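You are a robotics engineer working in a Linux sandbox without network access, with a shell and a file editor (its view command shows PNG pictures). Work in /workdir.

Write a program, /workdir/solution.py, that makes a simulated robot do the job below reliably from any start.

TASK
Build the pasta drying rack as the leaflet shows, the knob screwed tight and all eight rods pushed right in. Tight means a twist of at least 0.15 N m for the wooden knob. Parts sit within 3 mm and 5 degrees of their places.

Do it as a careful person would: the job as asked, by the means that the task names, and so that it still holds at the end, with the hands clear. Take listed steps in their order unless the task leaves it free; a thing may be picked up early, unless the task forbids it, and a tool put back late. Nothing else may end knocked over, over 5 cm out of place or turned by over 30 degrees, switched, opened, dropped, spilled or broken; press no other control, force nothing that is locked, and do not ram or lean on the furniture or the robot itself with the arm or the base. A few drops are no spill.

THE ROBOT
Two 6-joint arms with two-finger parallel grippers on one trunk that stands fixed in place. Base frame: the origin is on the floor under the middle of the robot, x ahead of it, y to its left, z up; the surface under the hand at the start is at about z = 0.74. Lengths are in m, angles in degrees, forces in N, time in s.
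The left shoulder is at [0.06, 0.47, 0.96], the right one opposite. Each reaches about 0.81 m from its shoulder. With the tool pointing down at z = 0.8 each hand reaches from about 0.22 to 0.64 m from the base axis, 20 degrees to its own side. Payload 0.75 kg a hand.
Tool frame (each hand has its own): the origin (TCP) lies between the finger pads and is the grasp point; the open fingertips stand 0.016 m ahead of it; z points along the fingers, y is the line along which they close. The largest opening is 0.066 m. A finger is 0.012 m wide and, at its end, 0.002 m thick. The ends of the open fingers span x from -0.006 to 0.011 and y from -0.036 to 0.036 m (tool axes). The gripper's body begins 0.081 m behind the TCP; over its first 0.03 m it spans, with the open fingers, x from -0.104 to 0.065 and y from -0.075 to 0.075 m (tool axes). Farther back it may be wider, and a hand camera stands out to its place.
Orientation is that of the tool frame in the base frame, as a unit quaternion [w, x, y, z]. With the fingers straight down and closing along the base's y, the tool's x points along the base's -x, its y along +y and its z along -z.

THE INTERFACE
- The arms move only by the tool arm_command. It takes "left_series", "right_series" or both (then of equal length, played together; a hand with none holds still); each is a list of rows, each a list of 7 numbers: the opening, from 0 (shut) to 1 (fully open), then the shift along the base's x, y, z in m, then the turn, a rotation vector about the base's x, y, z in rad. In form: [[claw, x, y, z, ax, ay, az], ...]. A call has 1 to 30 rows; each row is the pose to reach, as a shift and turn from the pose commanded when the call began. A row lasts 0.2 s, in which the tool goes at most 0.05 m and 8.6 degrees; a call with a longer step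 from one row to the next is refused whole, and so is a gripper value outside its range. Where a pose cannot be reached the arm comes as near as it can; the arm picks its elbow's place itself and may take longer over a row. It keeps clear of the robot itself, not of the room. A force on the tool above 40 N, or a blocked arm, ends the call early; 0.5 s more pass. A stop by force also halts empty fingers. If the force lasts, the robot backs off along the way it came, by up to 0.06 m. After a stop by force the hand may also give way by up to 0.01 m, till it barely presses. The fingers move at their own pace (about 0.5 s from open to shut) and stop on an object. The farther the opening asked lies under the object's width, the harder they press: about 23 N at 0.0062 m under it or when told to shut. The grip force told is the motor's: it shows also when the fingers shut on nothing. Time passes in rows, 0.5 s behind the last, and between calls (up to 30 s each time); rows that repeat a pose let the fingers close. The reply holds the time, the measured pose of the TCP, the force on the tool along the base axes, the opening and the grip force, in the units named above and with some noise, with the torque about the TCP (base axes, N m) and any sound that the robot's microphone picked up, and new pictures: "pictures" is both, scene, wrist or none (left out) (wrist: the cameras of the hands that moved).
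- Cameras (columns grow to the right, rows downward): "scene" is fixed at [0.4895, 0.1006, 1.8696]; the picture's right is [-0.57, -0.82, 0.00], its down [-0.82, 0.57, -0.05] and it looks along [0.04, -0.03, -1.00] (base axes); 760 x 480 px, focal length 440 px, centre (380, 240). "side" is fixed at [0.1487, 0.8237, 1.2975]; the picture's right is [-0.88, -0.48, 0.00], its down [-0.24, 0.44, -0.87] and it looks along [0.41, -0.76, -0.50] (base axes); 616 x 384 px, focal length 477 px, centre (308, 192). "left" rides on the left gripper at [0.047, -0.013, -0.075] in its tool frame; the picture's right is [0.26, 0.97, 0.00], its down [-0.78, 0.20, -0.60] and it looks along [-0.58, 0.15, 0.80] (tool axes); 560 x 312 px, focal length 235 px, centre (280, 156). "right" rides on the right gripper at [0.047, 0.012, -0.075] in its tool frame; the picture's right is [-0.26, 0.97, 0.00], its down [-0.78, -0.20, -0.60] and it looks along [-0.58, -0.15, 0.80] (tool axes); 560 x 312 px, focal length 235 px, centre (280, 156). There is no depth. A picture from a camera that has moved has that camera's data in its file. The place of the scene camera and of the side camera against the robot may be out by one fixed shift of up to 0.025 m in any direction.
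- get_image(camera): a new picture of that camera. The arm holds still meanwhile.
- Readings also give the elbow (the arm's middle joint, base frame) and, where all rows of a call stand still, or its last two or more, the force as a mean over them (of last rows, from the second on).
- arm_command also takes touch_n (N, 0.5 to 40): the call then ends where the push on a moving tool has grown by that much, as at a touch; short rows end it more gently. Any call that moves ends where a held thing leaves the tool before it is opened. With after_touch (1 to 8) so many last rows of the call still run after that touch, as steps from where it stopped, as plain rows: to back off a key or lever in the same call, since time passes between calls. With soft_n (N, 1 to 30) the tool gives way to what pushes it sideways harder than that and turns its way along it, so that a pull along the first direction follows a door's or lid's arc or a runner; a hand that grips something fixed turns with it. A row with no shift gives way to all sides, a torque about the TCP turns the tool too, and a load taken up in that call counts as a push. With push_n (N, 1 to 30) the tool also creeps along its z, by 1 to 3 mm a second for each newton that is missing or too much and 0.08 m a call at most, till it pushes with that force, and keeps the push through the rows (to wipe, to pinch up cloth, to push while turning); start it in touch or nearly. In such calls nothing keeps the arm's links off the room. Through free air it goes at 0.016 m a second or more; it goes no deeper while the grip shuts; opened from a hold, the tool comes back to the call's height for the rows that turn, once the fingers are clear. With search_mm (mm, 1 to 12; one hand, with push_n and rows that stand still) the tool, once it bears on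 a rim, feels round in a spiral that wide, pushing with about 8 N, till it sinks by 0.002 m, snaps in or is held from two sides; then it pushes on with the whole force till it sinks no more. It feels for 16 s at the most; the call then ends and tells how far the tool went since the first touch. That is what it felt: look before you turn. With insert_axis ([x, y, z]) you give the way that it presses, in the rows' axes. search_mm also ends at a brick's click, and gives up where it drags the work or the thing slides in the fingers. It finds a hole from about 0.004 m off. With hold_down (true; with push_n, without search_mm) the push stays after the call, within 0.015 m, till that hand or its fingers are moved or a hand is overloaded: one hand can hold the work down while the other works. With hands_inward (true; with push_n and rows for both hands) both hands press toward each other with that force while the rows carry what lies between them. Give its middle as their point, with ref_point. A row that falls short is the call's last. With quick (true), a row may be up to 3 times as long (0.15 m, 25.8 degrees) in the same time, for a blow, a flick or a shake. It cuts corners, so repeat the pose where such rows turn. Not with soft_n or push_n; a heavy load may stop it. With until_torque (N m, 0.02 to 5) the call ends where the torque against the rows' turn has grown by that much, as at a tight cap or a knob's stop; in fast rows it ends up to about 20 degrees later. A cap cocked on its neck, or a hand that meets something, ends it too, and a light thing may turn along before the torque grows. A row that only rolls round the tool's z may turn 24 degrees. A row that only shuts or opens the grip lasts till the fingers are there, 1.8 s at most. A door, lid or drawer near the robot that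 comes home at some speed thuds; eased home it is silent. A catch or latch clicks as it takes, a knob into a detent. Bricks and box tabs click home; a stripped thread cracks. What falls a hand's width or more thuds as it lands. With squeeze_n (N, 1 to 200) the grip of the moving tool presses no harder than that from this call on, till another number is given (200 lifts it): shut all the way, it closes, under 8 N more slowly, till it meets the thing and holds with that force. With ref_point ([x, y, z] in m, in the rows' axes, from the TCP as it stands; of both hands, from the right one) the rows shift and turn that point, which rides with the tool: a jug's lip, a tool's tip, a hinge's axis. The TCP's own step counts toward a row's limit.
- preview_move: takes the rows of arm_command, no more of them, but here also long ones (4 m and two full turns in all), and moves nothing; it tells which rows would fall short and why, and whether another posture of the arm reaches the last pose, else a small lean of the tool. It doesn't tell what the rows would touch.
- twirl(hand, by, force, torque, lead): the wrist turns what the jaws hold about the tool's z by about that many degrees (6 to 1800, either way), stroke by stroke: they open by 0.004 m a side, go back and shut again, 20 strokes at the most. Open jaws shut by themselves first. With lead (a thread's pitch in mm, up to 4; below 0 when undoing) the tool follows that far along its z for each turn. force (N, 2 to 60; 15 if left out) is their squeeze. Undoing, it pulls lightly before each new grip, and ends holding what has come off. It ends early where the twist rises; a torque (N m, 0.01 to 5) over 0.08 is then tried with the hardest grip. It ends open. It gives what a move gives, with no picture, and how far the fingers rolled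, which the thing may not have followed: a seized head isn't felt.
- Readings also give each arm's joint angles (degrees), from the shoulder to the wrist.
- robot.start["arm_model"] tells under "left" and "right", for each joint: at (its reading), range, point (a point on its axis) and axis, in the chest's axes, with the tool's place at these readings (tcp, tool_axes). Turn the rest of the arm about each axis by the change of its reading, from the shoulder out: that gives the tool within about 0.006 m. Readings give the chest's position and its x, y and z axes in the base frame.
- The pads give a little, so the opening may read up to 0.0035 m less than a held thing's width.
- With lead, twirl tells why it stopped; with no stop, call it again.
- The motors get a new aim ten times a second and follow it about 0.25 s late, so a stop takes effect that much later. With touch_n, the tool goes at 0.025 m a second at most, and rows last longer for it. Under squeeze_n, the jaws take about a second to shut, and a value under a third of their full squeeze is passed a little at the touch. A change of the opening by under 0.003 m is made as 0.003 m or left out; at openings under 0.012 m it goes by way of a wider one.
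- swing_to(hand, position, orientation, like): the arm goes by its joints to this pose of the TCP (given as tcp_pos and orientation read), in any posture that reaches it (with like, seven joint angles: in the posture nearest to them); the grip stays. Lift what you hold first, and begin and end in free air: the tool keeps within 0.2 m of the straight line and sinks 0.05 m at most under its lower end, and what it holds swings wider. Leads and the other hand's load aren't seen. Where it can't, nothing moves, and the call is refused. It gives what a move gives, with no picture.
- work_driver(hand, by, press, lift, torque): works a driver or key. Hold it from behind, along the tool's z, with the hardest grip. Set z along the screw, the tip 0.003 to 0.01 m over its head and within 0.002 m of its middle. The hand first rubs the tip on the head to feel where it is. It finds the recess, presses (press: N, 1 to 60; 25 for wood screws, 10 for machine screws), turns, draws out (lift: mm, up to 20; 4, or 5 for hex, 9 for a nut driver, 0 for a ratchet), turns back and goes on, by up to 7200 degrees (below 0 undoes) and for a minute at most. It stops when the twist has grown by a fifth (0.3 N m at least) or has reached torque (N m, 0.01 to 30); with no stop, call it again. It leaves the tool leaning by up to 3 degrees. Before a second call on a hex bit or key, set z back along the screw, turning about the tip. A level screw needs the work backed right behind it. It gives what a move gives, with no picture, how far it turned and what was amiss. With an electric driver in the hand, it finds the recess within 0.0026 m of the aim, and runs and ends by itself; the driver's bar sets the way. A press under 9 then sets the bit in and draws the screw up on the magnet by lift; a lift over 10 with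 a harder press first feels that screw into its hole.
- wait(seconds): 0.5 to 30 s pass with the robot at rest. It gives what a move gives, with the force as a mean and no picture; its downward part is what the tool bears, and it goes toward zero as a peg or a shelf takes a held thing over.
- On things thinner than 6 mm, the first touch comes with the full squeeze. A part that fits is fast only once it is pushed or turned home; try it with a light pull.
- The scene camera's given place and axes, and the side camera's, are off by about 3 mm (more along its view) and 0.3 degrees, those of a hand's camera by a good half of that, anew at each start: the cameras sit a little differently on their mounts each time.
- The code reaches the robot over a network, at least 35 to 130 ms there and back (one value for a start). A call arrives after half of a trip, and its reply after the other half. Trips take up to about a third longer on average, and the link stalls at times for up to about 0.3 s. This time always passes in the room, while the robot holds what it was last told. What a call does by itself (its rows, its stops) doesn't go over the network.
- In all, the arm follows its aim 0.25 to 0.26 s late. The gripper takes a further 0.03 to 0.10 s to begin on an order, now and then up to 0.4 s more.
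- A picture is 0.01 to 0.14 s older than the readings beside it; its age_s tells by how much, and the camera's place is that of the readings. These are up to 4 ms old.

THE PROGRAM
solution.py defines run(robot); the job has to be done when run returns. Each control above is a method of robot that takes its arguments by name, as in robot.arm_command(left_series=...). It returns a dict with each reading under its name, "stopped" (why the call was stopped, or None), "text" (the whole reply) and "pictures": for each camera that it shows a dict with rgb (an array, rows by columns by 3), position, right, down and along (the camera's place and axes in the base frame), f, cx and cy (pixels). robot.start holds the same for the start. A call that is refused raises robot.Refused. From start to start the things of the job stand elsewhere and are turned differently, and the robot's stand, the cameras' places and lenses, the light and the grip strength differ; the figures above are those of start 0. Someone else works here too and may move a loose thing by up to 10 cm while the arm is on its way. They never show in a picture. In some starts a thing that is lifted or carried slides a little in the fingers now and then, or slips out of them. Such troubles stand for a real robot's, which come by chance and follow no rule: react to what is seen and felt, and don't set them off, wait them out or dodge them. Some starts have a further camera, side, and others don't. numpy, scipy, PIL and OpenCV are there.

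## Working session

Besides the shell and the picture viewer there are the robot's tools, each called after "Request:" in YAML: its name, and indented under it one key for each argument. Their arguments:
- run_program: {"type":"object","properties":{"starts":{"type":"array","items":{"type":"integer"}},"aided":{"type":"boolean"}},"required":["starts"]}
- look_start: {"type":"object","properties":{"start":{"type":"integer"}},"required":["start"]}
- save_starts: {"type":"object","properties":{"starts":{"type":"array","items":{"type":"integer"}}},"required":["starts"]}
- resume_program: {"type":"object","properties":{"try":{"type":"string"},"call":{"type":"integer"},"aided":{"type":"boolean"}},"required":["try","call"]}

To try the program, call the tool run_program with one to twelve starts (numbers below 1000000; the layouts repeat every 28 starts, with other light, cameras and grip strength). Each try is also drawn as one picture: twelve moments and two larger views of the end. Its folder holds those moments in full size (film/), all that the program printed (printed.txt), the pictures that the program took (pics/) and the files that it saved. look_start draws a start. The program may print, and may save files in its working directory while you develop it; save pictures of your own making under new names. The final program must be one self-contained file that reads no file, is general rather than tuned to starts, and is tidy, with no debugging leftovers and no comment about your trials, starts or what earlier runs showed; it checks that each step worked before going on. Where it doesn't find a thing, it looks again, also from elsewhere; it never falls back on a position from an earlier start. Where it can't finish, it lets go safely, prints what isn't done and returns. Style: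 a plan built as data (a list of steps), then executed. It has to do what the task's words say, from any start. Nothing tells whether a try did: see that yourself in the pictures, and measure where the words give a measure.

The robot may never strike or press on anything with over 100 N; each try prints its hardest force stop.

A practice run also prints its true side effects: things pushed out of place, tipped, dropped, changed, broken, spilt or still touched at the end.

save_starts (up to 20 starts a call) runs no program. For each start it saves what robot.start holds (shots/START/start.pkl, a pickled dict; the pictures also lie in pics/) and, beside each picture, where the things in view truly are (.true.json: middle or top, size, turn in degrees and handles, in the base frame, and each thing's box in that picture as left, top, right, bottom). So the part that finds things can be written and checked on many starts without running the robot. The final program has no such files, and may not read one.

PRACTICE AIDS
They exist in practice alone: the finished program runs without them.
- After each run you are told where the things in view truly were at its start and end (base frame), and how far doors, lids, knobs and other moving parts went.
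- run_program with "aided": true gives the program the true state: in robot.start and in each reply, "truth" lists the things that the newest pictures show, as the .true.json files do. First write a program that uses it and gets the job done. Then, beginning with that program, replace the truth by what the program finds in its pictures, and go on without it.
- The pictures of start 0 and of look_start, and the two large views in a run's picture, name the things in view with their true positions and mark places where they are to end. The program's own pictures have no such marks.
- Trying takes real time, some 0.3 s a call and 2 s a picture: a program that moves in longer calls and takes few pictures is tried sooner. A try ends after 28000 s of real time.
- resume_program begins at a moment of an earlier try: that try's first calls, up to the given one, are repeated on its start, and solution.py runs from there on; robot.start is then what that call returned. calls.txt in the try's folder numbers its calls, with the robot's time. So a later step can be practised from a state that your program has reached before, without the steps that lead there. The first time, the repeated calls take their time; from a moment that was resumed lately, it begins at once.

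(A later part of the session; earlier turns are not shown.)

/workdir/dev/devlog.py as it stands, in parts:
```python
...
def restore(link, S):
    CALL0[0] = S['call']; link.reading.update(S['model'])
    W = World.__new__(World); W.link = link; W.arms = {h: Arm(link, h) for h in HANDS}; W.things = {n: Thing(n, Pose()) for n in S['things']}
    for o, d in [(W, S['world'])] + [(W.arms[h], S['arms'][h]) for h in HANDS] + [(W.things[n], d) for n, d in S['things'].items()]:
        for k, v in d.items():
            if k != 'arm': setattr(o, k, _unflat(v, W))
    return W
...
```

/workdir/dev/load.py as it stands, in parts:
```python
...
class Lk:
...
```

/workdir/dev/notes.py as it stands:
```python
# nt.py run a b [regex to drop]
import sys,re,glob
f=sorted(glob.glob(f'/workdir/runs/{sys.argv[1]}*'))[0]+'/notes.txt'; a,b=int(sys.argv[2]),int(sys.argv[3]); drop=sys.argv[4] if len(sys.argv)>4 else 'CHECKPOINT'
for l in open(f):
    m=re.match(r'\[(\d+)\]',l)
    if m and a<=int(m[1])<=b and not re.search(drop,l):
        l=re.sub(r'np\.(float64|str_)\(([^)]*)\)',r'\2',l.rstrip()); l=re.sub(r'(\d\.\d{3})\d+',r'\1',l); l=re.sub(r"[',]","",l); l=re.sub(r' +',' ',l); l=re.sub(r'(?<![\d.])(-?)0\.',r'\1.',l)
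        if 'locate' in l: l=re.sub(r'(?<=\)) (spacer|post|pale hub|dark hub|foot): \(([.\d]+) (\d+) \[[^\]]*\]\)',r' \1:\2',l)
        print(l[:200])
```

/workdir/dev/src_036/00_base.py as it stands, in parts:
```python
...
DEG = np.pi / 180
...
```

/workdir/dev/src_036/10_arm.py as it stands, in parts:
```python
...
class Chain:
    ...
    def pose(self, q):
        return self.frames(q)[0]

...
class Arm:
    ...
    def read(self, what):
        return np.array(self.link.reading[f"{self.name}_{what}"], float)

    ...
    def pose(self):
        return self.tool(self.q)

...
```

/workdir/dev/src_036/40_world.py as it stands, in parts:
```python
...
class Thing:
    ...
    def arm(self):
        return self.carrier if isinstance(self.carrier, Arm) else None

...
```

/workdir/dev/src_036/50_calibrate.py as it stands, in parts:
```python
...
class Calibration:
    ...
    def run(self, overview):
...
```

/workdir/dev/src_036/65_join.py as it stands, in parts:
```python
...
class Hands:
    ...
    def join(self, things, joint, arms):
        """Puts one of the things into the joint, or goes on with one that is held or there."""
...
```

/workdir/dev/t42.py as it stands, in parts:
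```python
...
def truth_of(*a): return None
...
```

View /workdir/pics/m1.png

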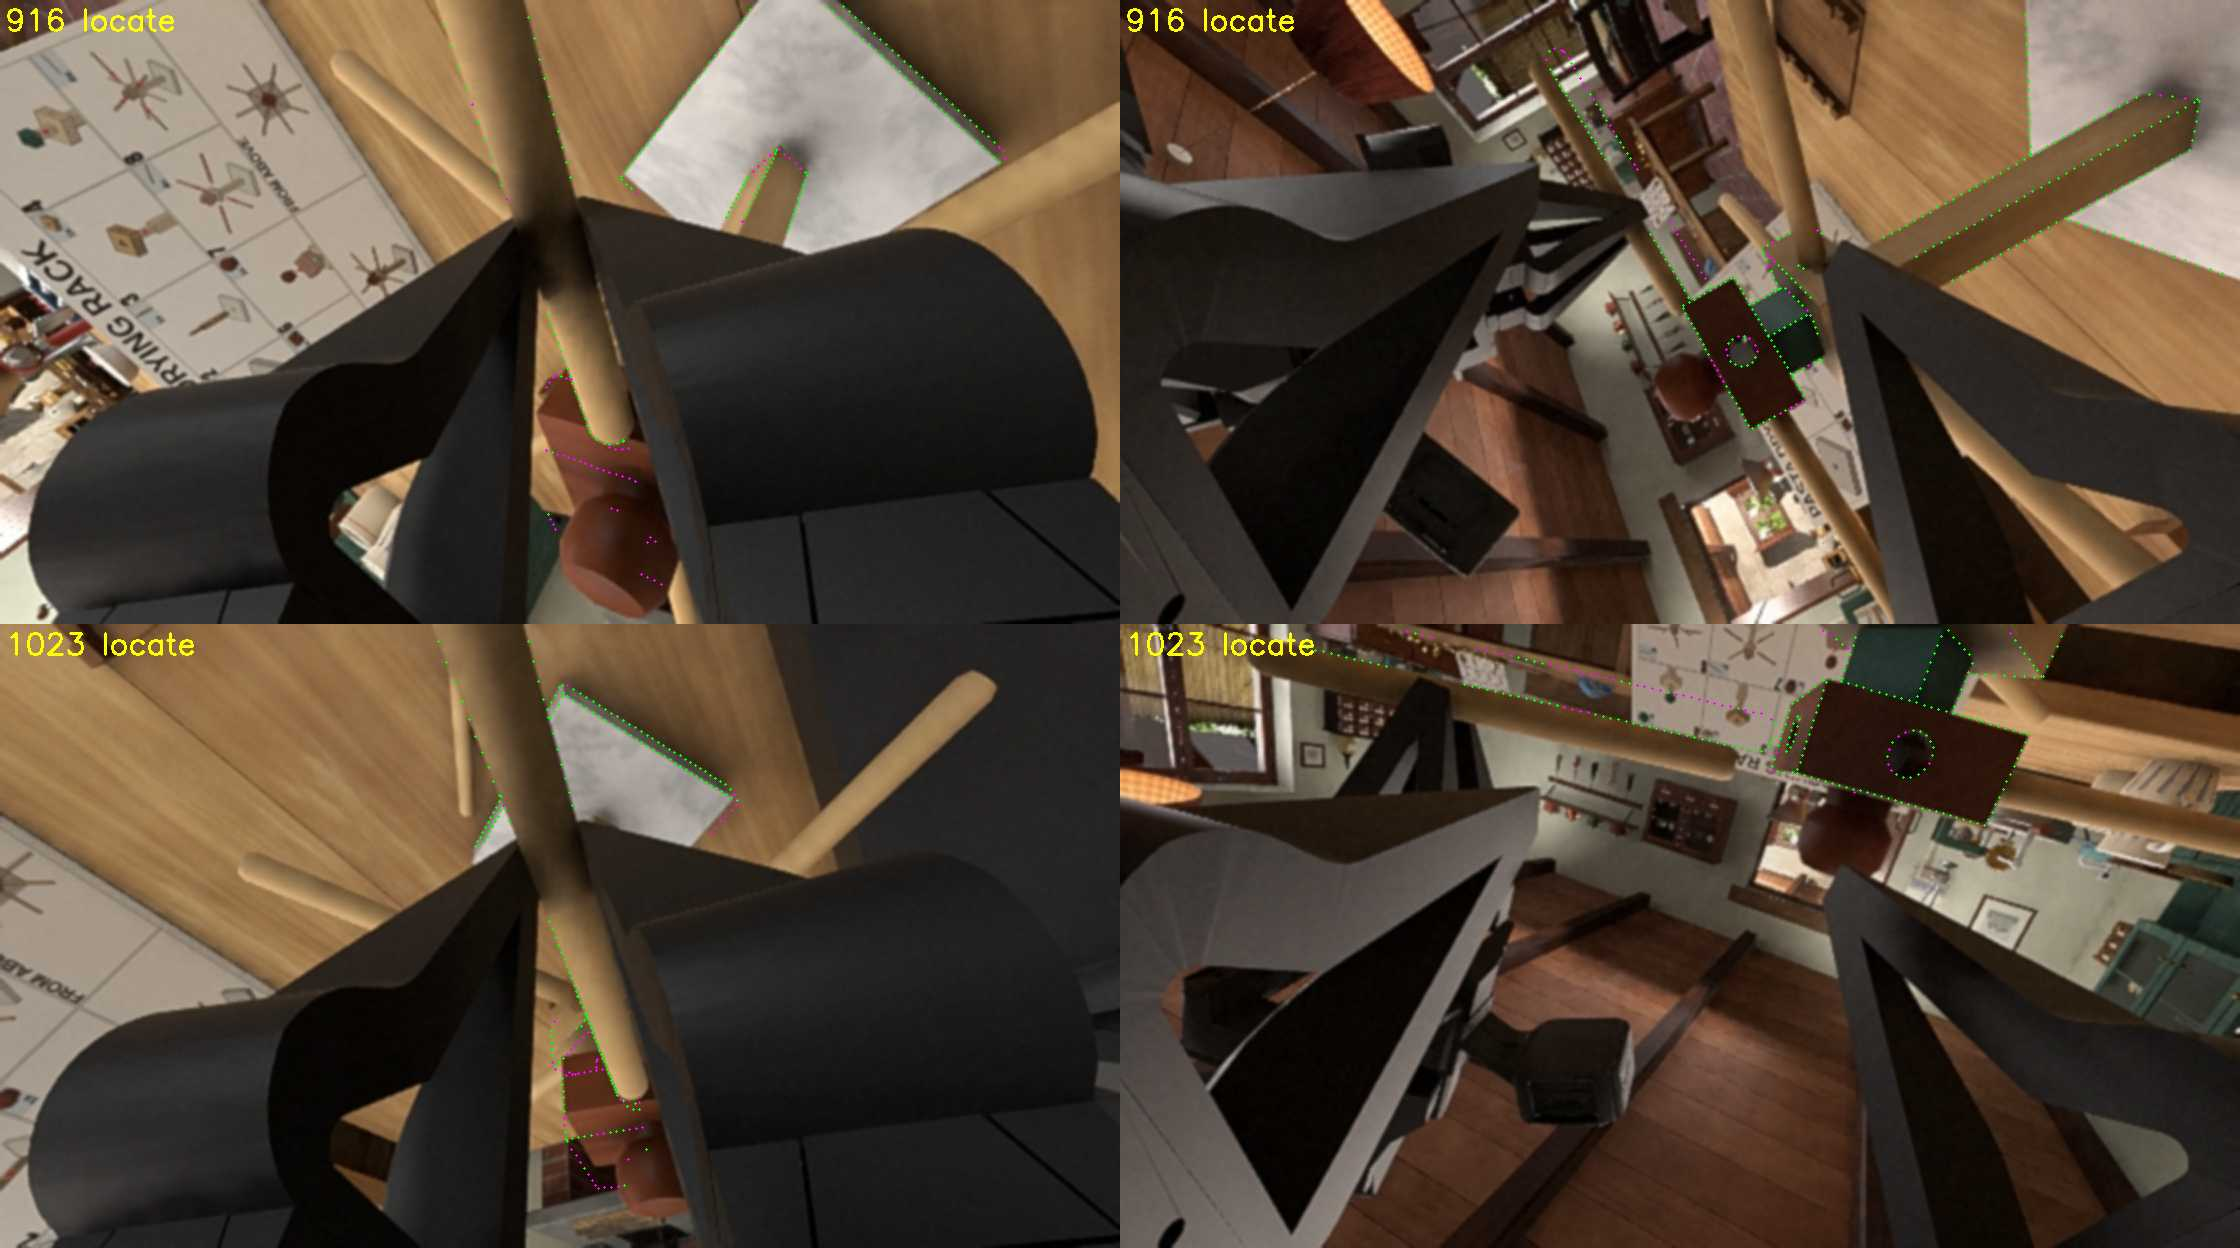

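```bash
cd /workdir; cat dev/src/50_calibrate.py; cat dev/src/30_fit.py
```

```text
# ---------------------------------------------------------------- finding the arms' and cameras' errors

ZERO_SPREAD = np.array([1.2, 0.6, 0.6, 3.0, 1.8, 3.0]) * DEG
ARM_SPREAD = np.r_[ZERO_SPREAD, np.full(3, 0.003)]
OVERHEAD_SPREAD = spread(13, 13, 0.35, 0.35)


def lying(thing, across, spin):
    """Spread of a thing that lies on the table, in its own axes."""
    if thing.kind == "rod":
        return np.r_[np.array([across, 0.1, across]) / 1000, 0.03 * DEG, spin * DEG, 0]
    return spread(across, 0.05, 0.02, spin)


def by_arm_errors(arm, view):
    """How the hand camera's pose changes with the joints' zeros and the arm's place."""
    camera = view.camera
    J = np.c_[arm.chain.jacobian(view.joints[arm.name], camera.p - arm.shift), np.eye(6, 3)]
    return np.kron(np.eye(2), camera.R.T) @ J


class Calibration:
    """Looks at the things with all cameras and finds what makes the pictures agree."""

    SIGHTS = [("foot", 0, 10, 0, 0.24), ("rest", 0, 15, 0, 0.2), ("foot", 25, 35, -30, 0.17),
              ("foot", -30, 30, 70, 0.2), ("foot", -35, 45, 150, 0.22), ("rest", -20, 5, -80, 0.17),
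              ("rest", 30, 30, 40, 0.2), ("rest", 0, 40, 150, 0.22), ("foot", 0, 20, -60, 0.28)]

    def __init__(self, world):
        self.world, self.shots = world, []
        self.marks = [thing for thing in world.things.values() if thing.kind not in ("leaflet", "rest") and not thing.missing]
        self.doubt = np.diag(np.r_[ARM_SPREAD, ARM_SPREAD, 0.013, 0.013] ** 2)

    def find_mount(self, hand, shots):
        """The hand camera's place, from the fingers in its pictures."""
        mount = Guess(self.world.told_mounts[hand], spread(1.6, 3.0, 0.17, 0.17))
        sightings = [(View(shot.picture, mount.base), mount, [("fingers", finger_shape(shot.openings[hand]), Guess(Pose()))])
                     for shot in shots]
        if Fit(sightings).search().match.get("fingers", 0) > 0.4:
            self.world.mounts[hand] = mount.pose()

    def locate_camera(self, shot):
        """Searches for the things in one picture and learns from it; tells whether they were there."""
        world, arm = self.world, self.world.arms[shot.name]
        view = world.view(shot)
        H = np.zeros((6, 20))
        first = 9 * HANDS.index(arm.name)
        H[:, first:first + 9] = by_arm_errors(arm, view)
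        H[:3, 18:] = -view.camera.R.T[:, :2]
        noise = np.diag(spread(2.5, 4, 0.5, 0.4) ** 2)
        step, root = Unknown(np.ones(6)), np.linalg.cholesky(H @ self.doubt @ H.T + noise)
        camera = Guess(view.camera, terms=[(step, root)])
        Fit([world.sighting(view, camera, {thing: Guess(thing.pose) for thing in self.marks})]).search(6)
        fit = Fit([world.sighting(view, camera, {thing: Guess(thing.pose, lying(thing, 3, 2)) for thing in self.marks})])
        fit.refine((6, 4, 3, 2))
        note("cal view", shot.name, round(fit.score), step.value, {str(k): round(v, 2) for k, v in fit.match.items()})
        keep_fit(fit, "cal")
        if fit.score < 40:
            return False
        gain = self.doubt @ H.T @ np.linalg.inv(H @ self.doubt @ H.T + noise + root @ step.doubt @ root.T)
        change = gain @ root @ step.value
        self.doubt -= gain @ H @ self.doubt
        for i, each in enumerate(world.arms.values()):
            each.correct(change[9 * i:9 * i + 9])
        world.overhead = world.overhead.shifted((*change[18:], 0))
        for thing in world.things.values():
            thing.place = thing.place.shifted((*change[18:], 0))
        return True

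    def adjust(self, reaches):
        """Fits the arms' errors, the overhead camera and the things to all pictures at once."""
        world = self.world
        errors = {hand: Unknown(ARM_SPREAD) for hand in HANDS}
        for hand, arm in world.arms.items():
            errors[hand].expected = -np.r_[arm.zero, arm.shift]
        overhead = Guess(world.overhead, OVERHEAD_SPREAD)
        overhead.own.expected = world.overhead.step_to(camera_pose(self.shots[0].picture))
        guesses = {thing: Guess(thing.pose, lying(thing, 4, 3)) for thing in self.marks}
        sightings = []
        for view in map(world.view, self.shots):
            camera = overhead if view.name == "scene" else Guess(
                view.camera, VIEW_JITTER, terms=[(errors[view.name], by_arm_errors(world.arms[view.name], view))])
            shown = {thing: guess for thing, guess in guesses.items() if view.name in HANDS or thing.kind != "rod"}
            sightings.append(world.sighting(view, camera, shown))
        Fit(sightings).refine(reaches)
        for hand, arm in world.arms.items():
            arm.correct(errors[hand].value)
        before, world.overhead = world.overhead, overhead.pose()
        for thing in world.things.values():
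            ray = world.overhead.R @ before.local(thing.pose.p)
            seen = Pose(world.overhead.p + ray * (thing.pose.p[2] - world.overhead.p[2]) / ray[2], thing.pose.R)
            thing.place = guesses[thing].pose() if thing in guesses else seen
        note("adjust", {h: ((a.zero / DEG).round(2).tolist(), (a.shift * 1e3).round(1).tolist()) for h, a in world.arms.items()})

    def run(self, overview):
        world = self.world
        self.shots = [overview]
        for arm in world.arms.values():
            shots = [world.shoot(arm.name)]
            self.find_mount(arm.name, shots)
            for kind, *direction in self.SIGHTS:
                if sum(shot.name == arm.name for shot in self.shots) < 6:
                    point = min((thing.pose.p for thing in world.all(kind)), key=lambda p: norm(p - arm.chain.shoulder))
                    shot = world.sight(arm, point, *direction)
                    shots += [shot] if shot else []
                    self.shots += [shot] if shot and self.locate_camera(shot) else []
            self.find_mount(arm.name, shots)
            world.park(arm)
            if sum(shot.name == arm.name for shot in self.shots) < 3:
                raise Trouble(f"the {arm.name} camera does not find the parts")
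            self.adjust((8, 6, 4, 3, 2))
        self.adjust((4, 3, 2, 2))


# ---------------------------------------------------------------- fitting shapes to pictures

TINTING = np.array([[1 / 3, 1, 0], [1 / 3, -1, 1], [1 / 3, 0, -1]], np.float32)


class Unknown:
    """Numbers to be found, each with the spread that is expected of it."""

    def __init__(self, spread):
        self.spread = np.maximum(np.array(spread, float), 1e-7)
        self.value = np.zeros(len(self.spread))
        self.expected = np.zeros(len(self.spread))
        self.doubt = np.diag(self.spread ** 2)


def spread(across, along, tip, spin):
    """Spread of a pose: shifts across and along its z in mm, turns across and about its z in degrees."""
    return np.r_[np.array([across, across, along]) / 1000, np.array([tip, tip, spin]) * DEG]


def carried(offset):
    """Turns a small step of a pose into the step of what is fixed to it at this offset."""
    return np.block([[offset.R.T, -offset.R.T @ skew(offset.p)], [np.zeros((3, 3)), offset.R.T]])


class Guess:
    """A pose that depends on unknowns, and on the pose of a parent if it has one."""

    def __init__(self, base, own=None, parent=None, terms=()):
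        self.base, self.parent = base, parent
        self.own = None if own is None else Unknown(own)
        self.terms = list(terms) + ([] if own is None else [(self.own, np.eye(6))])

    def relative(self):
        return self.base.nudged(sum((M @ unknown.value for unknown, M in self.terms), np.zeros(6)))

    def pose(self):
        return self.relative() if self.parent is None else self.parent.pose() @ self.relative()

    def dependence(self):
        if self.parent is None:
            return self.terms
        return self.terms + [(unknown, carried(self.relative()) @ M) for unknown, M in self.parent.dependence()]


def hidden(eye, points, solids):
    """Which points lie behind or in one of the boxes."""
    blocked = np.zeros(len(points), bool)
    for at, half in solids:
        start, way = at.local(eye), (points - eye) @ at.R
        way = np.where(np.abs(way) < 1e-9, 1e-9, way)
        near, far = (0.0003 - half - start) / way, (half - 0.0003 - start) / way
        enter, leave = np.minimum(near, far).max(1), np.maximum(near, far).min(1)
        blocked |= (enter < leave) & (enter < 1) & (enter > 0)
    return blocked


class View:
    """One picture and the pose of its camera."""

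    def __init__(self, picture, camera):
        self.image = cv2.GaussianBlur(picture["rgb"].astype(np.float32), (0, 0), 0.7)
        self.f = picture["f"]
        self.centre = np.array([picture["cx"], picture["cy"]]) - 0.5
        self.camera = camera
        self.clear = np.zeros(self.image.shape[:2], np.uint8)
        self.clear[3:-3, 3:-3] = 1
        self.solids, self.hands, self.maps = [], {}, {}
        dx, dy = (cv2.Sobel(self.image, cv2.CV_32F, *order, scale=0.125) for order in ((1, 0), (0, 1)))
        self.tensor = [cv2.GaussianBlur((a * b).sum(2), (0, 0), 0.8) for a, b in ((dx, dx), (dx, dy), (dy, dy))]
        self.grain = max(2.0, 1.3 * float(np.sqrt(np.median(self.tensor[0] + self.tensor[2]))))

    def project(self, points, camera=None):
        seen = (camera or self.camera).local(points)
        return seen[..., :2] / np.maximum(seen[..., 2:], 1e-3) * self.f + self.centre

    def shows(self, pixels):
        rows, columns = self.clear.shape
        return self.clear[np.clip(pixels[..., 1] + 0.5, 0, rows - 1).astype(int),
                          np.clip(pixels[..., 0] + 0.5, 0, columns - 1).astype(int)] > 0

    def mask_fingers(self, tool, opening):
        covered = np.zeros_like(self.clear)
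        for hull, side in itertools.product(FINGER_HULLS, (1, -1)):
            pixels = self.project(tool((hull + opening / 2 * EY) * (1, side, 1)))
            cv2.fillConvexPoly(covered, cv2.convexHull(np.round(pixels).astype(np.int32)), 1)
        self.clear &= 1 - cv2.dilate(covered, np.ones((5, 5), np.uint8))

    def edge_map(self, reach):
        """For eight directions, how near each pixel is to an edge across that direction."""
        if reach not in self.maps:
            xx, xy, yy = self.tensor
            layers = []
            for angle in np.arange(8) * np.pi / 8:
                lead = np.maximum(np.cos(2 * angle) * (xx - yy) + np.sin(2 * angle) * 2 * xy - 0.6 * (xx + yy), 0) * 2.5
                layer = (lead / (lead + (2 * self.grain) ** 2) * self.clear).astype(np.float32)
                if reach > 1:
                    layer = cv2.dilate(cv2.blur(layer, (3, 3)), np.ones((reach | 1, reach | 1), np.uint8))
                    layer = cv2.GaussianBlur(layer, (0, 0), reach / 2.5)
                layer = np.where(self.clear > 0, layer, 0.6 * layer + 0.15)
                layers.append(layer.astype(np.float16))
            self.maps[reach] = np.array(layers)
        return self.maps[reach]

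    def find_edges(self, pixels, normals, reach):
        """How far along each normal the likeliest edge lies, and how clear it is."""
        steps = np.arange(-reach - 1, reach + 1.01, 0.5)
        along = normals[:, ::-1] * (1, -1)
        profile = 0
        for offset in (-1.5, 0, 1.5):
            grid = ((pixels + offset * along)[:, None] + normals[:, None] * steps[:, None]).astype(np.float32)
            profile = profile + cv2.remap(self.image, grid[..., 0], grid[..., 1], cv2.INTER_LINEAR,
                                          borderMode=cv2.BORDER_REPLICATE) / 3
        slope = np.linalg.norm(profile[:, 2:] - profile[:, :-2], axis=2)
        before, here, after = slope[:, :-2], slope[:, 1:-1], slope[:, 2:]
        clarity = here ** 2 / (here ** 2 + (1.5 * self.grain) ** 2) * ((here >= before) & (here > after))
        k = (clarity * here ** 0.25 * np.exp(-0.5 * (steps[2:-2] / (0.6 * reach)) ** 2)).argmax(1)
        pick = np.arange(len(k)), k
        bend = np.minimum(before[pick] - 2 * here[pick] + after[pick], -1e-6)
        distance = steps[2:-2][k] + np.clip(0.25 * (before[pick] - after[pick]) / bend, -0.5, 0.5)
        return distance, clarity[pick] * self.shows(pixels + normals * distance[:, None])


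def rod_evidence(view, pose, steps):
    """For each of the steps along a rod's axis, how much the view's edges and colours speak for the rod's being there."""
    axis = pose(np.outer(steps, UP))
    side = unit(np.cross(pose.R[:, 2], view.camera.p - axis))[:, None]
    angles = np.array([-90, 90, -40, -20, 0, 20, 40])[:, None] * DEG
    points = axis[:, None] + ROD_RADIUS * (np.cos(angles) * np.cross(side, pose.R[:, 2]) + np.sin(angles) * side)
    pixels = view.project(points).astype(np.float32)
    shown = view.shows(pixels) & (view.camera.local(points)[..., 2] > 0.015)
    shown &= ~hidden(view.camera.p, points.reshape(-1, 3), view.solids).reshape(shown.shape)
    along = np.gradient(pixels[:, 4], axis=0)
    distance, clarity = view.find_edges(pixels[:, :2].reshape(-1, 2), np.repeat(unit(along)[:, ::-1] * (1, -1), 2, 0), 2)
    support = np.full(shown.shape, 0.4)
    support[:, :2] = (clarity * np.exp(-0.5 * distance ** 2)).reshape(-1, 2)
    colours = np.log(cv2.remap(view.image, pixels[..., 0], pixels[..., 1], cv2.INTER_LINEAR) + 8) @ TINTING
    for end, line in itertools.product((1, -1), range(2, 7)):
        sure, half = np.nonzero(shown[:, line] & (np.abs(steps) < 0.06))[0][::end][-20:], steps * end >= 0
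        if len(sure) > 5:
            apart = (colours[half, line] - np.median(colours[sure, line], 0)) / (0.25, 0.05, 0.06)
            support[half, line] = np.exp(-0.5 * (apart ** 2).sum(1))
    return ((support - 0.4) * shown) @ np.repeat([1 / 2, 1 / 5], (2, 5)) * np.minimum(np.linalg.norm(along, axis=1), 1.5)


class Fit:
    """Finds the unknowns for which the shapes' edges lie on the pictures' edges.

    Each sighting is (view, guess of its camera, [(name, shape, guess of its pose), ...]).
    """

    def __init__(self, sightings):
        self.sightings = sightings
        self.slots, size = {}, 0
        for _, camera, bodies in sightings:
            for guess in [camera] + [body[2] for body in bodies]:
                for unknown, _ in guess.dependence():
                    if unknown not in self.slots:
                        self.slots[unknown] = slice(size, size + len(unknown.spread))
                        size += len(unknown.spread)
        self.spread = np.concatenate([unknown.spread for unknown in self.slots])
        self.random = np.random.default_rng(0)
        self.match, self.seen, self.score = {}, {}, 0.0

    def get(self):
        return np.concatenate([unknown.value - unknown.expected for unknown in self.slots]) / self.spread

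    def put(self, x):
        for unknown, slot in self.slots.items():
            unknown.value = unknown.expected + x[slot] * unknown.spread

    def samples(self, view, camera, bodies, gap):
        """Visible edge points: pixels, normals, their change with the unknowns, body names, points per edge."""
        eye = camera.pose()
        poses = [guess.pose() for _, _, guess in bodies]
        solids = view.solids + [(pose @ at, half) for pose, body in zip(poses, bodies) for at, half in body[1].solids]
        found = []
        for (name, shape, guess), pose in zip(bodies, poses):
            local, ways, counts = shape.outline(pose.local(eye.p), gap / view.f)
            points = pose(local)
            keep = (eye.local(points)[:, 2] > 0.015) & view.shows(view.project(points, eye))
            keep[keep] = ~hidden(eye.p, points[keep], solids)
            local, ways, counts, seen = local[keep], ways[keep], counts[keep], eye.local(points[keep])
            lens = np.zeros((len(seen), 2, 3))
            lens[:, 0, 0] = lens[:, 1, 1] = 1
            lens[:, :, 2] = -seen[:, :2] / seen[:, 2:]
            lens *= view.f / seen[:, 2, None, None]
            moved = lens @ (eye.R.T @ pose.R)
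            by_body = np.concatenate([moved, np.cross(local[:, None], moved)], 2)
            by_camera = -np.concatenate([lens, np.cross(seen[:, None], lens)], 2)
            J = np.zeros((len(seen), 2, len(self.spread)))
            for change, source in ((by_body, guess), (by_camera, camera)):
                for unknown, M in source.dependence():
                    J[..., self.slots[unknown]] += change @ (M * unknown.spread)
            normals = unit(np.einsum("nij,nj->ni", moved, ways))[:, ::-1] * (1, -1)
            found.append((view.project(points[keep], eye), normals, J, np.full(len(seen), name), counts))
        return [np.concatenate(column) for column in zip(*found)]

    def refine(self, reaches=(4, 3, 2, 2)):
        x = self.get()
        for reach in reaches:
            rows = []
            for view, camera, bodies in self.sightings:
                pixels, normals, J, names, counts = self.samples(view, camera, bodies, 3)
                if len(pixels):
                    rows.append((*view.find_edges(pixels, normals, reach), np.einsum("ni,nij->nj", normals, J), names, counts))
            if not rows:
                self.match, self.seen, self.score = {}, {}, -np.inf
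                return self
            distance, clarity, J, names, counts = (np.concatenate(column) for column in zip(*rows))
            step, width = np.zeros(len(x)), reach / 3.5
            for _ in range(6):
                weight = clarity ** 2 / (1 + ((distance - J @ step) / width) ** 2) ** 2 / (0.4 * width ** 2 + 0.02 * counts)
                H = J.T @ (J * weight[:, None]) + np.eye(len(x))
                step = np.linalg.solve(H, J.T @ (weight * distance) - x)
            x = x + step
            self.put(x)
        agree = clarity * np.exp(-0.5 * ((distance - J @ step) / 0.7) ** 2)
        self.match = {name: float(agree[names == name].mean()) for name in set(names)}
        self.seen = {name: float(agree[names == name].sum()) for name in set(names)}
        self.score = float((agree - 0.25).sum() - x @ x / 2)
        doubt = np.linalg.inv(H) * np.outer(self.spread, self.spread)
        for unknown, slot in self.slots.items():
            unknown.doubt = doubt[slot, slot]
        return self

    def candidates(self, count):
        """A few different values of the unknowns that suit the pictures, by a narrowing random search."""
        x0 = self.get()
        parts = [(view, *self.samples(view, camera, bodies, 5)[:3]) for view, camera, bodies in self.sightings]
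        parts = [part for part in parts if len(part[1])]
        if not parts:
            return []
        J = np.concatenate([np.einsum("ni,nij->nj", part[2], part[3]) for part in parts])
        gains, axes = np.linalg.eigh(J.T @ J / len(J))
        gains = np.sqrt(np.maximum(gains, 1e-9))
        swarm = self.random.normal(size=(2500, len(x0))) * self.random.uniform(0.3, 1.3, (2500, 1))
        for reach in [r for r in (16, 8, 4) if r < gains[-1]] + [4, 2, 2, 1]:
            score = -(swarm ** 2).sum(1) / 2
            for view, pixels, normals, slope in parts:
                layers = view.edge_map(reach)
                moved = pixels + 0.5 + ((swarm - x0) @ slope.reshape(-1, len(x0)).T).reshape(len(swarm), -1, 2)
                layer = np.round(np.arctan2(normals[:, 1], normals[:, 0]) / (np.pi / 8)).astype(int) % 8
                score += layers[layer, np.clip(moved[..., 1], 0, layers.shape[1] - 1).astype(int),
                                np.clip(moved[..., 0], 0, layers.shape[2] - 1).astype(int)].sum(1, dtype=np.float32)
            swarm, best = swarm[np.argsort(-score)[:400]], []
            while len(swarm) and len(best) < 24:
                best.append(swarm[0])
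                swarm = swarm[np.linalg.norm((swarm - swarm[0]) @ axes * gains, axis=1) > 0.6 * reach + 0.6]
            best = np.array(best)
            jitter = self.random.normal(size=(1200, len(x0))) * np.minimum(0.5, 0.4 * reach / gains) @ axes.T
            swarm = np.vstack([best, best[(len(best) * self.random.random(1200) ** 2).astype(int)] + jitter])
        return list(best[:count])

    def search(self, count=4):
        results = []
        for x in [self.get()] + self.candidates(count):
            self.put(x)
            results.append((self.refine((4, 2.5, 2)).score, self.get()))
        self.put(max(results, key=lambda result: result[0])[1])
        return self.refine((2, 2))
```

```bash
cd /workdir; cat dev/devlog.py | head -120; python3 dev/notes.py 036_start242 0 45 'review|settle|survey' | cut -c1-250 | head -20
```

```text
# ---- development logging (not part of the final program)
import pickle, time, traceback, os, base64, zlib
np.set_printoptions(precision=2, suppress=True, linewidth=200)
LOG = []
_TXT = []
_FITS = []
def note(*a):
    _TXT.append(f"[{len(LOG)-1}] " + " ".join(str(x) for x in a))
def draw(fit, i=0, sc=2, crop=None):
    view, camera, bodies = fit.sightings[i]
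    px, n, *_ = fit.samples(view, camera, bodies, 3)
    im = cv2.resize(view.image.clip(0, 255).astype(np.uint8)[..., ::-1], None, fx=sc, fy=sc, interpolation=cv2.INTER_CUBIC)
    if len(px):
        d, c = view.find_edges(px, n, 2)
        for p, dd, cc in zip(px, d, c):
            cv2.circle(im, tuple(np.round((p + .5) * sc - .5).astype(int)), 0 if sc < 2 else 1, (0, 255, 0) if cc > .4 and abs(dd) < .8 else (255, 0, 255), -1)
        if crop:
            m = np.clip((px.mean(0) * sc - np.array(crop) / 2), 0, np.array(im.shape[1::-1]) - crop).astype(int); im = im[m[1]:m[1] + crop[1], m[0]:m[0] + crop[0]]
    elif crop: im = im[:crop[1], :crop[0]]
    return im
def keep_fit(fit, tag):
    for i in range(len(fit.sightings)):
        im = draw(fit, i, 2); cv2.putText(im, f'{len(LOG)-1} {tag}', (5, 30), 0, 1, (0, 255, 255), 2)
        _FITS.append((len(LOG) - 1, tag, cv2.imencode('.jpg', im, [cv2.IMWRITE_JPEG_QUALITY, 50])[1].tobytes()))
class Recorder:
    def __init__(s, robot):
        s._r = robot; s.start = robot.start; s.Refused = robot.Refused
        LOG.append(('start', {}, s._slim(robot.start)))
    def _slim(s, r):
        r = dict(r)
        r['pictures'] = {k: {**{a: b for a, b in v.items() if a != 'rgb'}, 'png': cv2.imencode('.webp', v['rgb'], [cv2.IMWRITE_WEBP_QUALITY, 93])[1].tobytes()} for k, v in r.get('pictures', {}).items()}
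        return r
    def __getattr__(s, name):
        def f(**k):
            r = getattr(s._r, name)(**k); LOG.append((name, k, s._slim(r)))
            if r.get('stopped'): note('STOP', name, r['stopped'])
            return r
        return f
def _flat(o):
    if isinstance(o, Pose): return ('P', o.p.tolist(), o.R.tolist())
    if isinstance(o, np.ndarray): return ('A', o.tolist())
    if isinstance(o, Arm): return ('arm', o.name)
    if isinstance(o, Thing): return ('thing', o.name)
    if isinstance(o, dict): return ('D', [(_flat(k), _flat(v)) for k, v in o.items()])
    if isinstance(o, (list, tuple)): return ('L', [_flat(v) for v in o])
    return ('V', o.item() if isinstance(o, np.generic) else o)
def _unflat(t, W):
    k = t[0]
    return Pose(t[1], t[2]) if k == 'P' else np.array(t[1]) if k == 'A' else W.arms[t[1]] if k == 'arm' else W.things[t[1]] if k == 'thing' else \
        {_unflat(a, W): _unflat(b, W) for a, b in t[1]} if k == 'D' else [_unflat(v, W) for v in t[1]] if k == 'L' else t[1]
STATES = {}
def checkpoint(W, tag):
    skip = ('link', 'chain', 'shape', 'arms', 'things')
    f = lambda o: {k: _flat(v) for k, v in vars(o).items() if k not in skip}
    STATES[len(LOG) - 1 + CALL0[0]] = dict(tag=tag, world=f(W), arms={h: f(a) for h, a in W.arms.items()}, things={n: f(t) for n, t in W.things.items()},
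                                model={k: W.link.reading[k] for k in ('arm_model', 'chest position')})
    note('CHECKPOINT', tag, len(LOG) - 1 + CALL0[0]); open('notes.txt', 'w').write("\n".join(_TXT) + "\n")
CALL0 = [0]
def restore(link, S):
    CALL0[0] = S['call']; link.reading.update(S['model'])
    W = World.__new__(World); W.link = link; W.arms = {h: Arm(link, h) for h in HANDS}; W.things = {n: Thing(n, Pose()) for n in S['things']}
    for o, d in [(W, S['world'])] + [(W.arms[h], S['arms'][h]) for h in HANDS] + [(W.things[n], d) for n, d in S['things'].items()]:
        for k, v in d.items():
            if k != 'arm': setattr(o, k, _unflat(v, W))
    return W
def truth_things(T):
    out = {}; rods = []
    for t in T:
        n = t['name']; p = np.array(t['centre']); R = rz(t['yaw'] * DEG)
        if n in ('rod rest', 'post holder'): continue
        if n == 'rod': rods.append(Pose(p, R @ rx(np.pi / 2))); continue
        n = {'marble foot': 'foot', 'square post': 'post', 'green spacer': 'spacer', 'wooden knob': 'knob'}.get(n, n)
        p[2] = .77 if n == 'post' else .74; out[n] = Pose(p, R)
    if 'post' in out: out['holder'] = out['post'].shifted(-.03 * UP)
    rods.sort(key=lambda P: -P.p[1])
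    for i, P in enumerate(rods): out[f'rod {i+1}'] = P
    for i in range(len(rods) // 4):
        g = rods[4 * i:4 * i + 4]; out[f'rest {i+1}'] = Pose(np.mean([P.p for P in g], 0) * (1, 1, 0) + .74 * UP, rz(heading(g[0].R[:, 2])))
    return out
def truth_of(W, name):
    n = {'foot': 'marble foot', 'post': 'square post', 'spacer': 'green spacer', 'knob': 'wooden knob'}.get(name, name.rstrip('0123456789 '))
    c = [t for t in W.link.reading.get('truth', []) if t['name'] == n]
    t = min(c, key=lambda t: norm(t['centre'] - W.things[name].pose.p)) if c else None
    return t and (t['centre'], t['yaw'], t['tilt'])
SERVO = []
def servo_log(arm, path, way, turned, free):
    SERVO.append((len(LOG) - 1, arm.name, free, np.array(path[-3:]), len(path), way, turned, arm.q, arm.force.copy(), arm.trim[1].copy(), arm.trim[-1].copy(), arm.zero.copy()))
def save_log():
    pickle.dump(SERVO, open('servo.pkl', 'wb'))
    pickle.dump(LOG, open('log.pkl', 'wb')); open('notes.txt', 'w').write("\n".join(_TXT) + "\n")
    pickle.dump(STATES, open('states.pkl', 'wb')); pickle.dump(_FITS, open('fits.pkl', 'wb'))
def run(robot):
    t0 = time.time(); link = Link(Recorder(robot))
    try:
        experiment(restore(link, RESUME) if RESUME else World(link))
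    except Exception:
        note(traceback.format_exc()); print(traceback.format_exc()[-600:])
    finally:
        note('real', round(time.time() - t0), 'cpu', round(time.process_time()), 'sim', link.reading['time_s']); save_log()
RESUME = None
[0] STEP find the parts .0 0
[10] cal view left 169 [-.51 -.18 .68 -.09 .28 1.54] {pale hub: .74 rod 8: .47 holder: .91 dark hub: .71 foot: .95 rod 7: .56 spacer: .77}
[13] cal view left 303 [-.59 .32 -.37 -.14 .65 -.06] {holder: .87 rod 4: .8 rod 1: .84 rod 3: .88 rod 2: .87 post: .73 foot: .74}
[15] cal view left 252 [.32 .62 .72 .3 .21 .16] {pale hub: .89 rod 8: .73 rod 5: .86 rod 7: .94 rod 6: .95 knob: .51 spacer: .74 foot: .84}
[18] cal view left 310 [ .27 -.63 .08 -.96 -.24 .34] {holder: .92 dark hub: .89 rod 4: .8 rod 1: .82 rod 3: .72 rod 2: .7 post: .86 foot: .97}
[21] cal view left 208 [ 1.04 -.31 -.04 .01 -.68 -.09] {rod 8: .92 holder: .9 rod 7: .81 rod 6: .56 post: .74 foot: .97}
[23] cal view left 380 [ .06 .28 -.68 .09 .6 -.2 ] {rod 8: .61 holder: .98 dark hub: .83 rod 4: .72 rod 1: .92 rod 7: .86 rod 3: .77 rod 2: .88 rod 6: .98 foot: .92}
[24] adjust {left: ([.32 .86 -.58 -3.1 .69 -2.74] [-1.7 -.1 2.5]) right: ([.0 .0 .0 .0 .0 .0] [.0 .0 .0])}
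[28] cal view right 203 [ .02 .54 .06 .89 .29 -.05] {pale hub: .95 holder: .94 dark hub: .78 foot: .97 rod 4: .63 rod 3: .88 post: .83 spacer: .0}
[30] cal view right 307 [-1.86 .08 .11 .41 1.14 -.83] {pale hub: .85 rod 8: .86 rod 5: .96 rod 7: .91 rod 6: .97 knob: .7 spacer: .88 foot: .81}
[32] cal view right 369 [ .03 .65 1.3 -.22 .23 .8 ] {holder: .87 dark hub: .87 rod 4: .69 rod 1: .95 rod 3: .91 rod 2: .92 post: .85 foot: .9}
[35] cal view right 256 [ .28 .04 -.58 .85 -.52 .13] {pale hub: .88 rod 8: .76 rod 5: .68 rod 7: .74 rod 6: .65 knob: .98 spacer: .78 foot: .96}
[38] cal view right 197 [-.69 -.68 -.47 -.08 -.86 .38] {pale hub: .88 rod 8: .76 dark hub: .87 foot: .96 rod 4: .97 rod 7: .0 spacer: .87}
[41] cal view right 492 [-1.02 -1.42 -.2 -.16 .72 -.26] {pale hub: .79 rod 8: .84 holder: .93 dark hub: .88 rod 5: .96 rod 4: .69 rod 7: .94 rod 6: .97 spacer: .89 foot: .88}
[42] adjust {left: ([.42 1.16 -.81 -3.17 .67 -2.64] [-4.9 .7 4.3]) right: ([.38 -.21 -.45 1.09 1.12 -.25] [3.8 -3.0 -2.1])}
[42] adjust {left: ([.47 1.16 -.8 -3.15 .67 -2.64] [-2.9 .9 4.3]) right: ([.38 -.21 -.42 1.1 1.11 -.21] [5.4 -3.0 -1.9])}
[42] CHECKPOINT find the parts 42
[42] STEP bring the foot within reach 151.2 39
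[43] drag left [[.529 -.015] [.502 -.004] [.476 .007] [.45 .017] [.424 .028] [.397 .039] [.371 .05] [.345 .061] [.319 .072]] []
```

```bash
cd /workdir; cat > dev/armerr.py <<'E'
# armerr.py run... : error of the held rod (as placed at the pick) and of the hub at the first watch
exec(open('/workdir/dev/load.py').read())
def note(*a): pass
for r in sorted(glob.glob(f'/workdir/runs/{sys.argv[1]}*')):
    S=pickle.load(open(r+'/states.pkl','rb')); L=pickle.load(open(r+'/log.pkl','rb')); out=[]
    for c,s in S.items():
        if not (s['tag'].startswith('rod') and s['tag'].endswith('picked')): continue
        W=restore(Lk(L[0][2]),{**s,'call':c}); rod=W.things[s['tag'][:-7]]
        for n,k,x in L[:c+1]: W.link.reading.update(x)
        e0=truth_of(W,rod.name); e0=(rod.pose.p-e0[0])*1e3 if e0 else np.full(3,np.nan)
        i=next(i for i in range(c+1,len(L)-1) if L[i][0]=='get_image' and L[i+1][0]=='get_image')
        for n,k,x in L[c:i+1]: W.link.reading.update(x)
        t=truth_of(W,rod.name); h=truth_of(W,'dark hub')
        if not t or not h: continue
        e=(rod.pose.p-t[0])*1e3; eh=(W.things['dark hub'].pose((0,0,.013))-h[0])*1e3
        f=lambda v:','.join(f'{a:.0f}' for a in v)
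        out.append(f"{rod.arm.name[0]}({f(e-eh)}|{e0[2]:.0f},{e[2]:.0f},{eh[2]:.0f})")
    print(r[-3:],' '.join(out),flush=True)
E
python3 dev/armerr.py 036
```

```text
236 l(-2,5,1|0,0,-1) r(3,-3,-2|1,-0,2) l(-4,-2,-1|1,0,1) r(2,1,1|1,1,0) l(-3,-0,-0|0,0,1) r(5,-5,-1|-1,-1,0) l(1,2,1|0,-1,-2) r(6,-2,1|-1,1,-0)
237 l(-1,4,3|-3,1,-1) r(1,-2,-1|-0,-2,-1) l(-1,4,1|-0,-1,-2) r(1,-3,-0|-1,-2,-2) l(-1,2,0|-1,-2,-2) r(2,-2,-0|-1,-2,-2) l(-1,-0,1|-0,-0,-1) l(0,2,1|0,-1,-2)
238 l(-0,1,-0|0,-0,0) r(-0,-1,1|1,1,0) l(-1,1,1|1,1,1) r(-0,-1,-1|0,0,1) l(-1,-0,-1|0,-0,1) r(0,-1,1|0,1,-0) l(-2,2,0|1,1,1) r(-0,-2,1|-0,2,0)
239 l(2,8,1|3,3,1) r(-1,-4,-0|1,1,2) l(2,3,1|3,2,1) r(0,-4,-1|1,1,2) l(3,8,1|3,3,2) r(1,-1,0|1,1,1) l(-2,9,3|3,4,1) r(-4,-4,1|3,2,1)
240 l(-5,-1,-2|0,0,2) r(1,-4,1|0,2,1) l(4,6,4|0,3,-1) r(-4,-3,-1|1,0,1) l(1,2,2|0,0,-1) r(4,-0,-1|1,0,1) l(0,-3,2|1,1,-0) r(-3,3,-2|-2,-1,1)
241 l(-2,3,0|-0,1,1) r(1,-3,-1|1,-0,1) l(0,-2,1|-0,1,0) r(1,-0,-2|1,-1,1) l(-2,-0,3|-1,2,-1) r(-1,1,-1|1,-0,0) l(3,4,1|-1,-0,-1) r(-3,-2,-0|1,-1,-1)
242 l(-2,1,1|1,4,3) r(0,-7,-1|2,-0,1) l(4,4,3|-1,1,-2) r(-4,-5,-3|1,-1,2) l(3,2,5|-0,3,-2) r(-2,6,-10|2,-2,8) r(-11,-9,-10|2,-1,9) l(4,2,-1|-0,4,5)
243 l(-1,3,-0|1,0,1) r(1,-7,2|1,1,-0) l(-0,2,-1|0,-1,0) r(1,-3,3|0,3,-0) l(-2,1,-0|0,1,1) r(-1,-4,2|-1,2,-1) l(-1,1,-0|0,0,1) r(-0,-2,-1|-1,-1,-0)
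244 l(-1,-0,-1|0,1,1) r(1,-2,2|0,2,1) l(-4,-1,0|4,2,2) r(-297,-238,307|-0,308,1) r(1,5,4|1,5,1) l(-0,-1,1|1,3,2) l(-6,16,-1|5,3,4) l(-1,16,-2|3,1,3) r(-2,0,3|0,3,0) r(-0,4,2|6,3,2) l(-2,0,1|1,3,2) r(4,0,-2|-3,-0,1)
245 l(1,1,1|0,2,1) r(2,2,4|-1,5,1) l(2,5,-4|-0,-0,4) r(-3,3,7|-1,4,-2) l(2,-2,-2|-0,1,3) r(-78,-336,127|-0,126,-1) r(2,10,5|-1,4,-1) r(143,210,-97|-1,6,103) r(136,215,-94|-2,9,103) r(137,214,-94|10,10,103) r(136,215,-94|10,9,103)
246 l(-0,5,1|-1,0,-1) r(-3,-1,-1|0,-1,1) l(0,-0,3|-1,2,-1) r(-0,-3,-5|0,-2,2) l(-3,1,3|-1,2,-1) r(-1,2,3|1,1,-2) l(4,4,1|-1,0,-1) r(-1,-0,1|-0,0,-0)
247 l(-0,-0,1|0,-0,-1) r(-0,0,1|0,0,-1) l(1,-1,-2|0,-1,1) r(1,-0,1|0,-0,-1) l(1,1,2|0,1,-1) r(0,3,-1|-0,-0,1) l(1,-1,0|1,0,-0) r(2,-0,-1|-1,-1,0)
```

```bash
cd /workdir; cat > dev/footz.py <<'E'
# footz.py run : height and lean of the foot/post/hub estimates at each checkpoint
exec(open('/workdir/dev/load.py').read())
for r in sorted(glob.glob(f'/workdir/runs/{sys.argv[1]}*')):
    S=pickle.load(open(r+'/states.pkl','rb')); out=[]
    for c,s in S.items():
        if s['tag'].endswith('picked') and len(sys.argv)<3: continue
        T=s['things']; f=T['foot']['place']; R=np.array(f[2])
        out.append((f'{c}:' if len(sys.argv)>2 else '')+f"{(f[1][2]-.74)*1e3:.0f}/{np.arccos(min(1,R[2,2]))/DEG:.1f}")
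    print(r[-3:],' '.join(out))
E
python3 dev/footz.py 036;  python3 dev/footz.py 036_start242 v
```

```text
236 -0/0.0 -1/0.4 -0/0.2 0/0.2 0/0.2 -1/0.0 0/0.1 -1/0.2 1/0.7 2/1.2 0/0.6 1/0.3 0/0.2 -1/0.6 -0/0.9 1/0.9 1/0.7 0/0.5 -0/0.3 0/0.3 -0/0.3 0/0.3 1/0.3 -0/0.3
237 0/0.0 -2/0.3 -2/0.2 -2/0.2 0/0.1 -2/0.1 -1/0.1 -1/0.3 -1/0.4 -1/0.1 -1/0.8 -1/0.6 -1/0.4 -1/0.3 -1/0.5 -1/0.1 -1/0.1 -1/0.2 -0/0.2 -2/0.2 -2/0.1 -2/0.1 -2/0.1 -1/0.3
238 0/0.0 0/0.1 0/0.3 1/0.2 1/0.1 1/0.0 1/0.1 1/0.1 0/0.6 1/0.5 1/0.6 1/0.2 -1/0.1 1/0.2 1/0.4 1/0.2 1/0.2 1/0.3 1/0.3 1/0.3 1/0.3 1/0.2 0/0.1 1/0.1
239 0/0.0 1/0.2 1/0.4 2/0.3 1/0.3 2/0.3 1/0.8 1/0.3 1/0.1 1/0.7 2/0.4 1/0.6 1/0.1 1/0.8 1/0.7 1/0.7 1/0.7 1/0.3 1/0.3 1/0.1 1/0.1 1/0.1 1/0.2 1/0.2
240 0/0.0 1/0.2 1/0.2 -1/0.2 1/0.3 1/0.3 -1/0.3 2/0.3 1/0.5 0/0.0 1/0.4 -1/0.6 2/0.5 -0/0.6 1/0.4 0/0.3 1/0.3 0/0.3 -1/0.3 -0/0.3 -0/0.3 0/0.5 1/0.3 1/0.3
241 0/0.0 0/0.1 1/0.3 -2/0.2 -1/0.3 1/0.2 -1/0.1 1/0.2 1/0.7 1/1.2 1/0.6 -1/0.5 1/0.1 -1/0.5 -1/0.6 -1/1.5 0/1.3 0/0.8 1/0.8 1/0.8 1/0.7 -0/0.7 1/0.4 -1/0.8
242 0/0.1 2/0.4 1/0.1 -2/0.1 -2/0.3 4/0.2 -2/0.2 3/0.2 1/0.2 -2/0.9 2/0.5 -1/0.9 7/0.4 0/1.3
243 0/0.0 -1/0.4 -1/0.1 1/0.2 1/0.1 0/0.1 -0/0.1 1/0.3 0/0.4 0/0.2 -0/0.3 2/0.3 -0/0.3 1/0.1 0/0.3 -0/0.1 0/0.1 0/0.1 -0/0.1 1/0.3 1/0.3 1/0.3 2/0.2 1/0.2
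244 0/0.0 0/0.1 2/0.0 0/0.3 1/0.3 1/0.3 3/0.3 2/0.3 1/0.1 3/0.3 2/0.4 3/0.3 1/0.8 1/0.7 2/0.6 1/0.3 1/0.3 2/0.6 1/0.5 3/0.5 3/0.5 2/0.4 3/0.6 2/0.5
245 0/0.0 -1/0.3 -1/0.2 1/0.1 3/0.3 1/0.3 2/0.2 1/0.1 2/0.1 4/0.4 -3/0.3 3/0.4 -1/0.5
246 0/0.0 -1/0.2 -0/0.7 -2/0.7 -0/0.7 -1/0.6 -1/0.6 -0/0.3 1/0.5 -1/0.3 3/0.2 -2/0.4 -0/0.7 -0/0.6 0/0.9 1/1.6 1/1.5 1/1.4 2/1.2 -0/0.7 -0/0.7 1/0.7 -1/0.7 1/0.6
247 0/0.1 -1/0.2 -1/0.2 1/0.2 -0/0.3 -1/0.1 -1/0.1 -1/0.4 -0/0.3 1/0.6 -1/0.9 -1/0.4 1/0.8 -0/0.6 1/0.6 -0/0.6 -0/0.6 0/0.6 -1/0.4 0/0.3 -0/0.3 0/0.3 0/0.2 0/0.2
242 42:0/0.1 67:2/0.4 89:2/0.4 129:1/0.1 163:1/0.1 196:-2/0.1 209:-2/0.1 251:-2/0.3 267:-2/0.3 290:4/0.2 301:4/0.2 344:-2/0.2 469:3/0.2 481:3/0.2 525:1/0.2 538:1/0.2 572:-2/0.9 582:-2/0.9 620:2/0.5 630:2/0.5 660:-1/0.9 670:-1/0.9 731:7/0.4 745:7/0.4 1010:9/0.9 1105:7/1.0 1147:0/1.3
```

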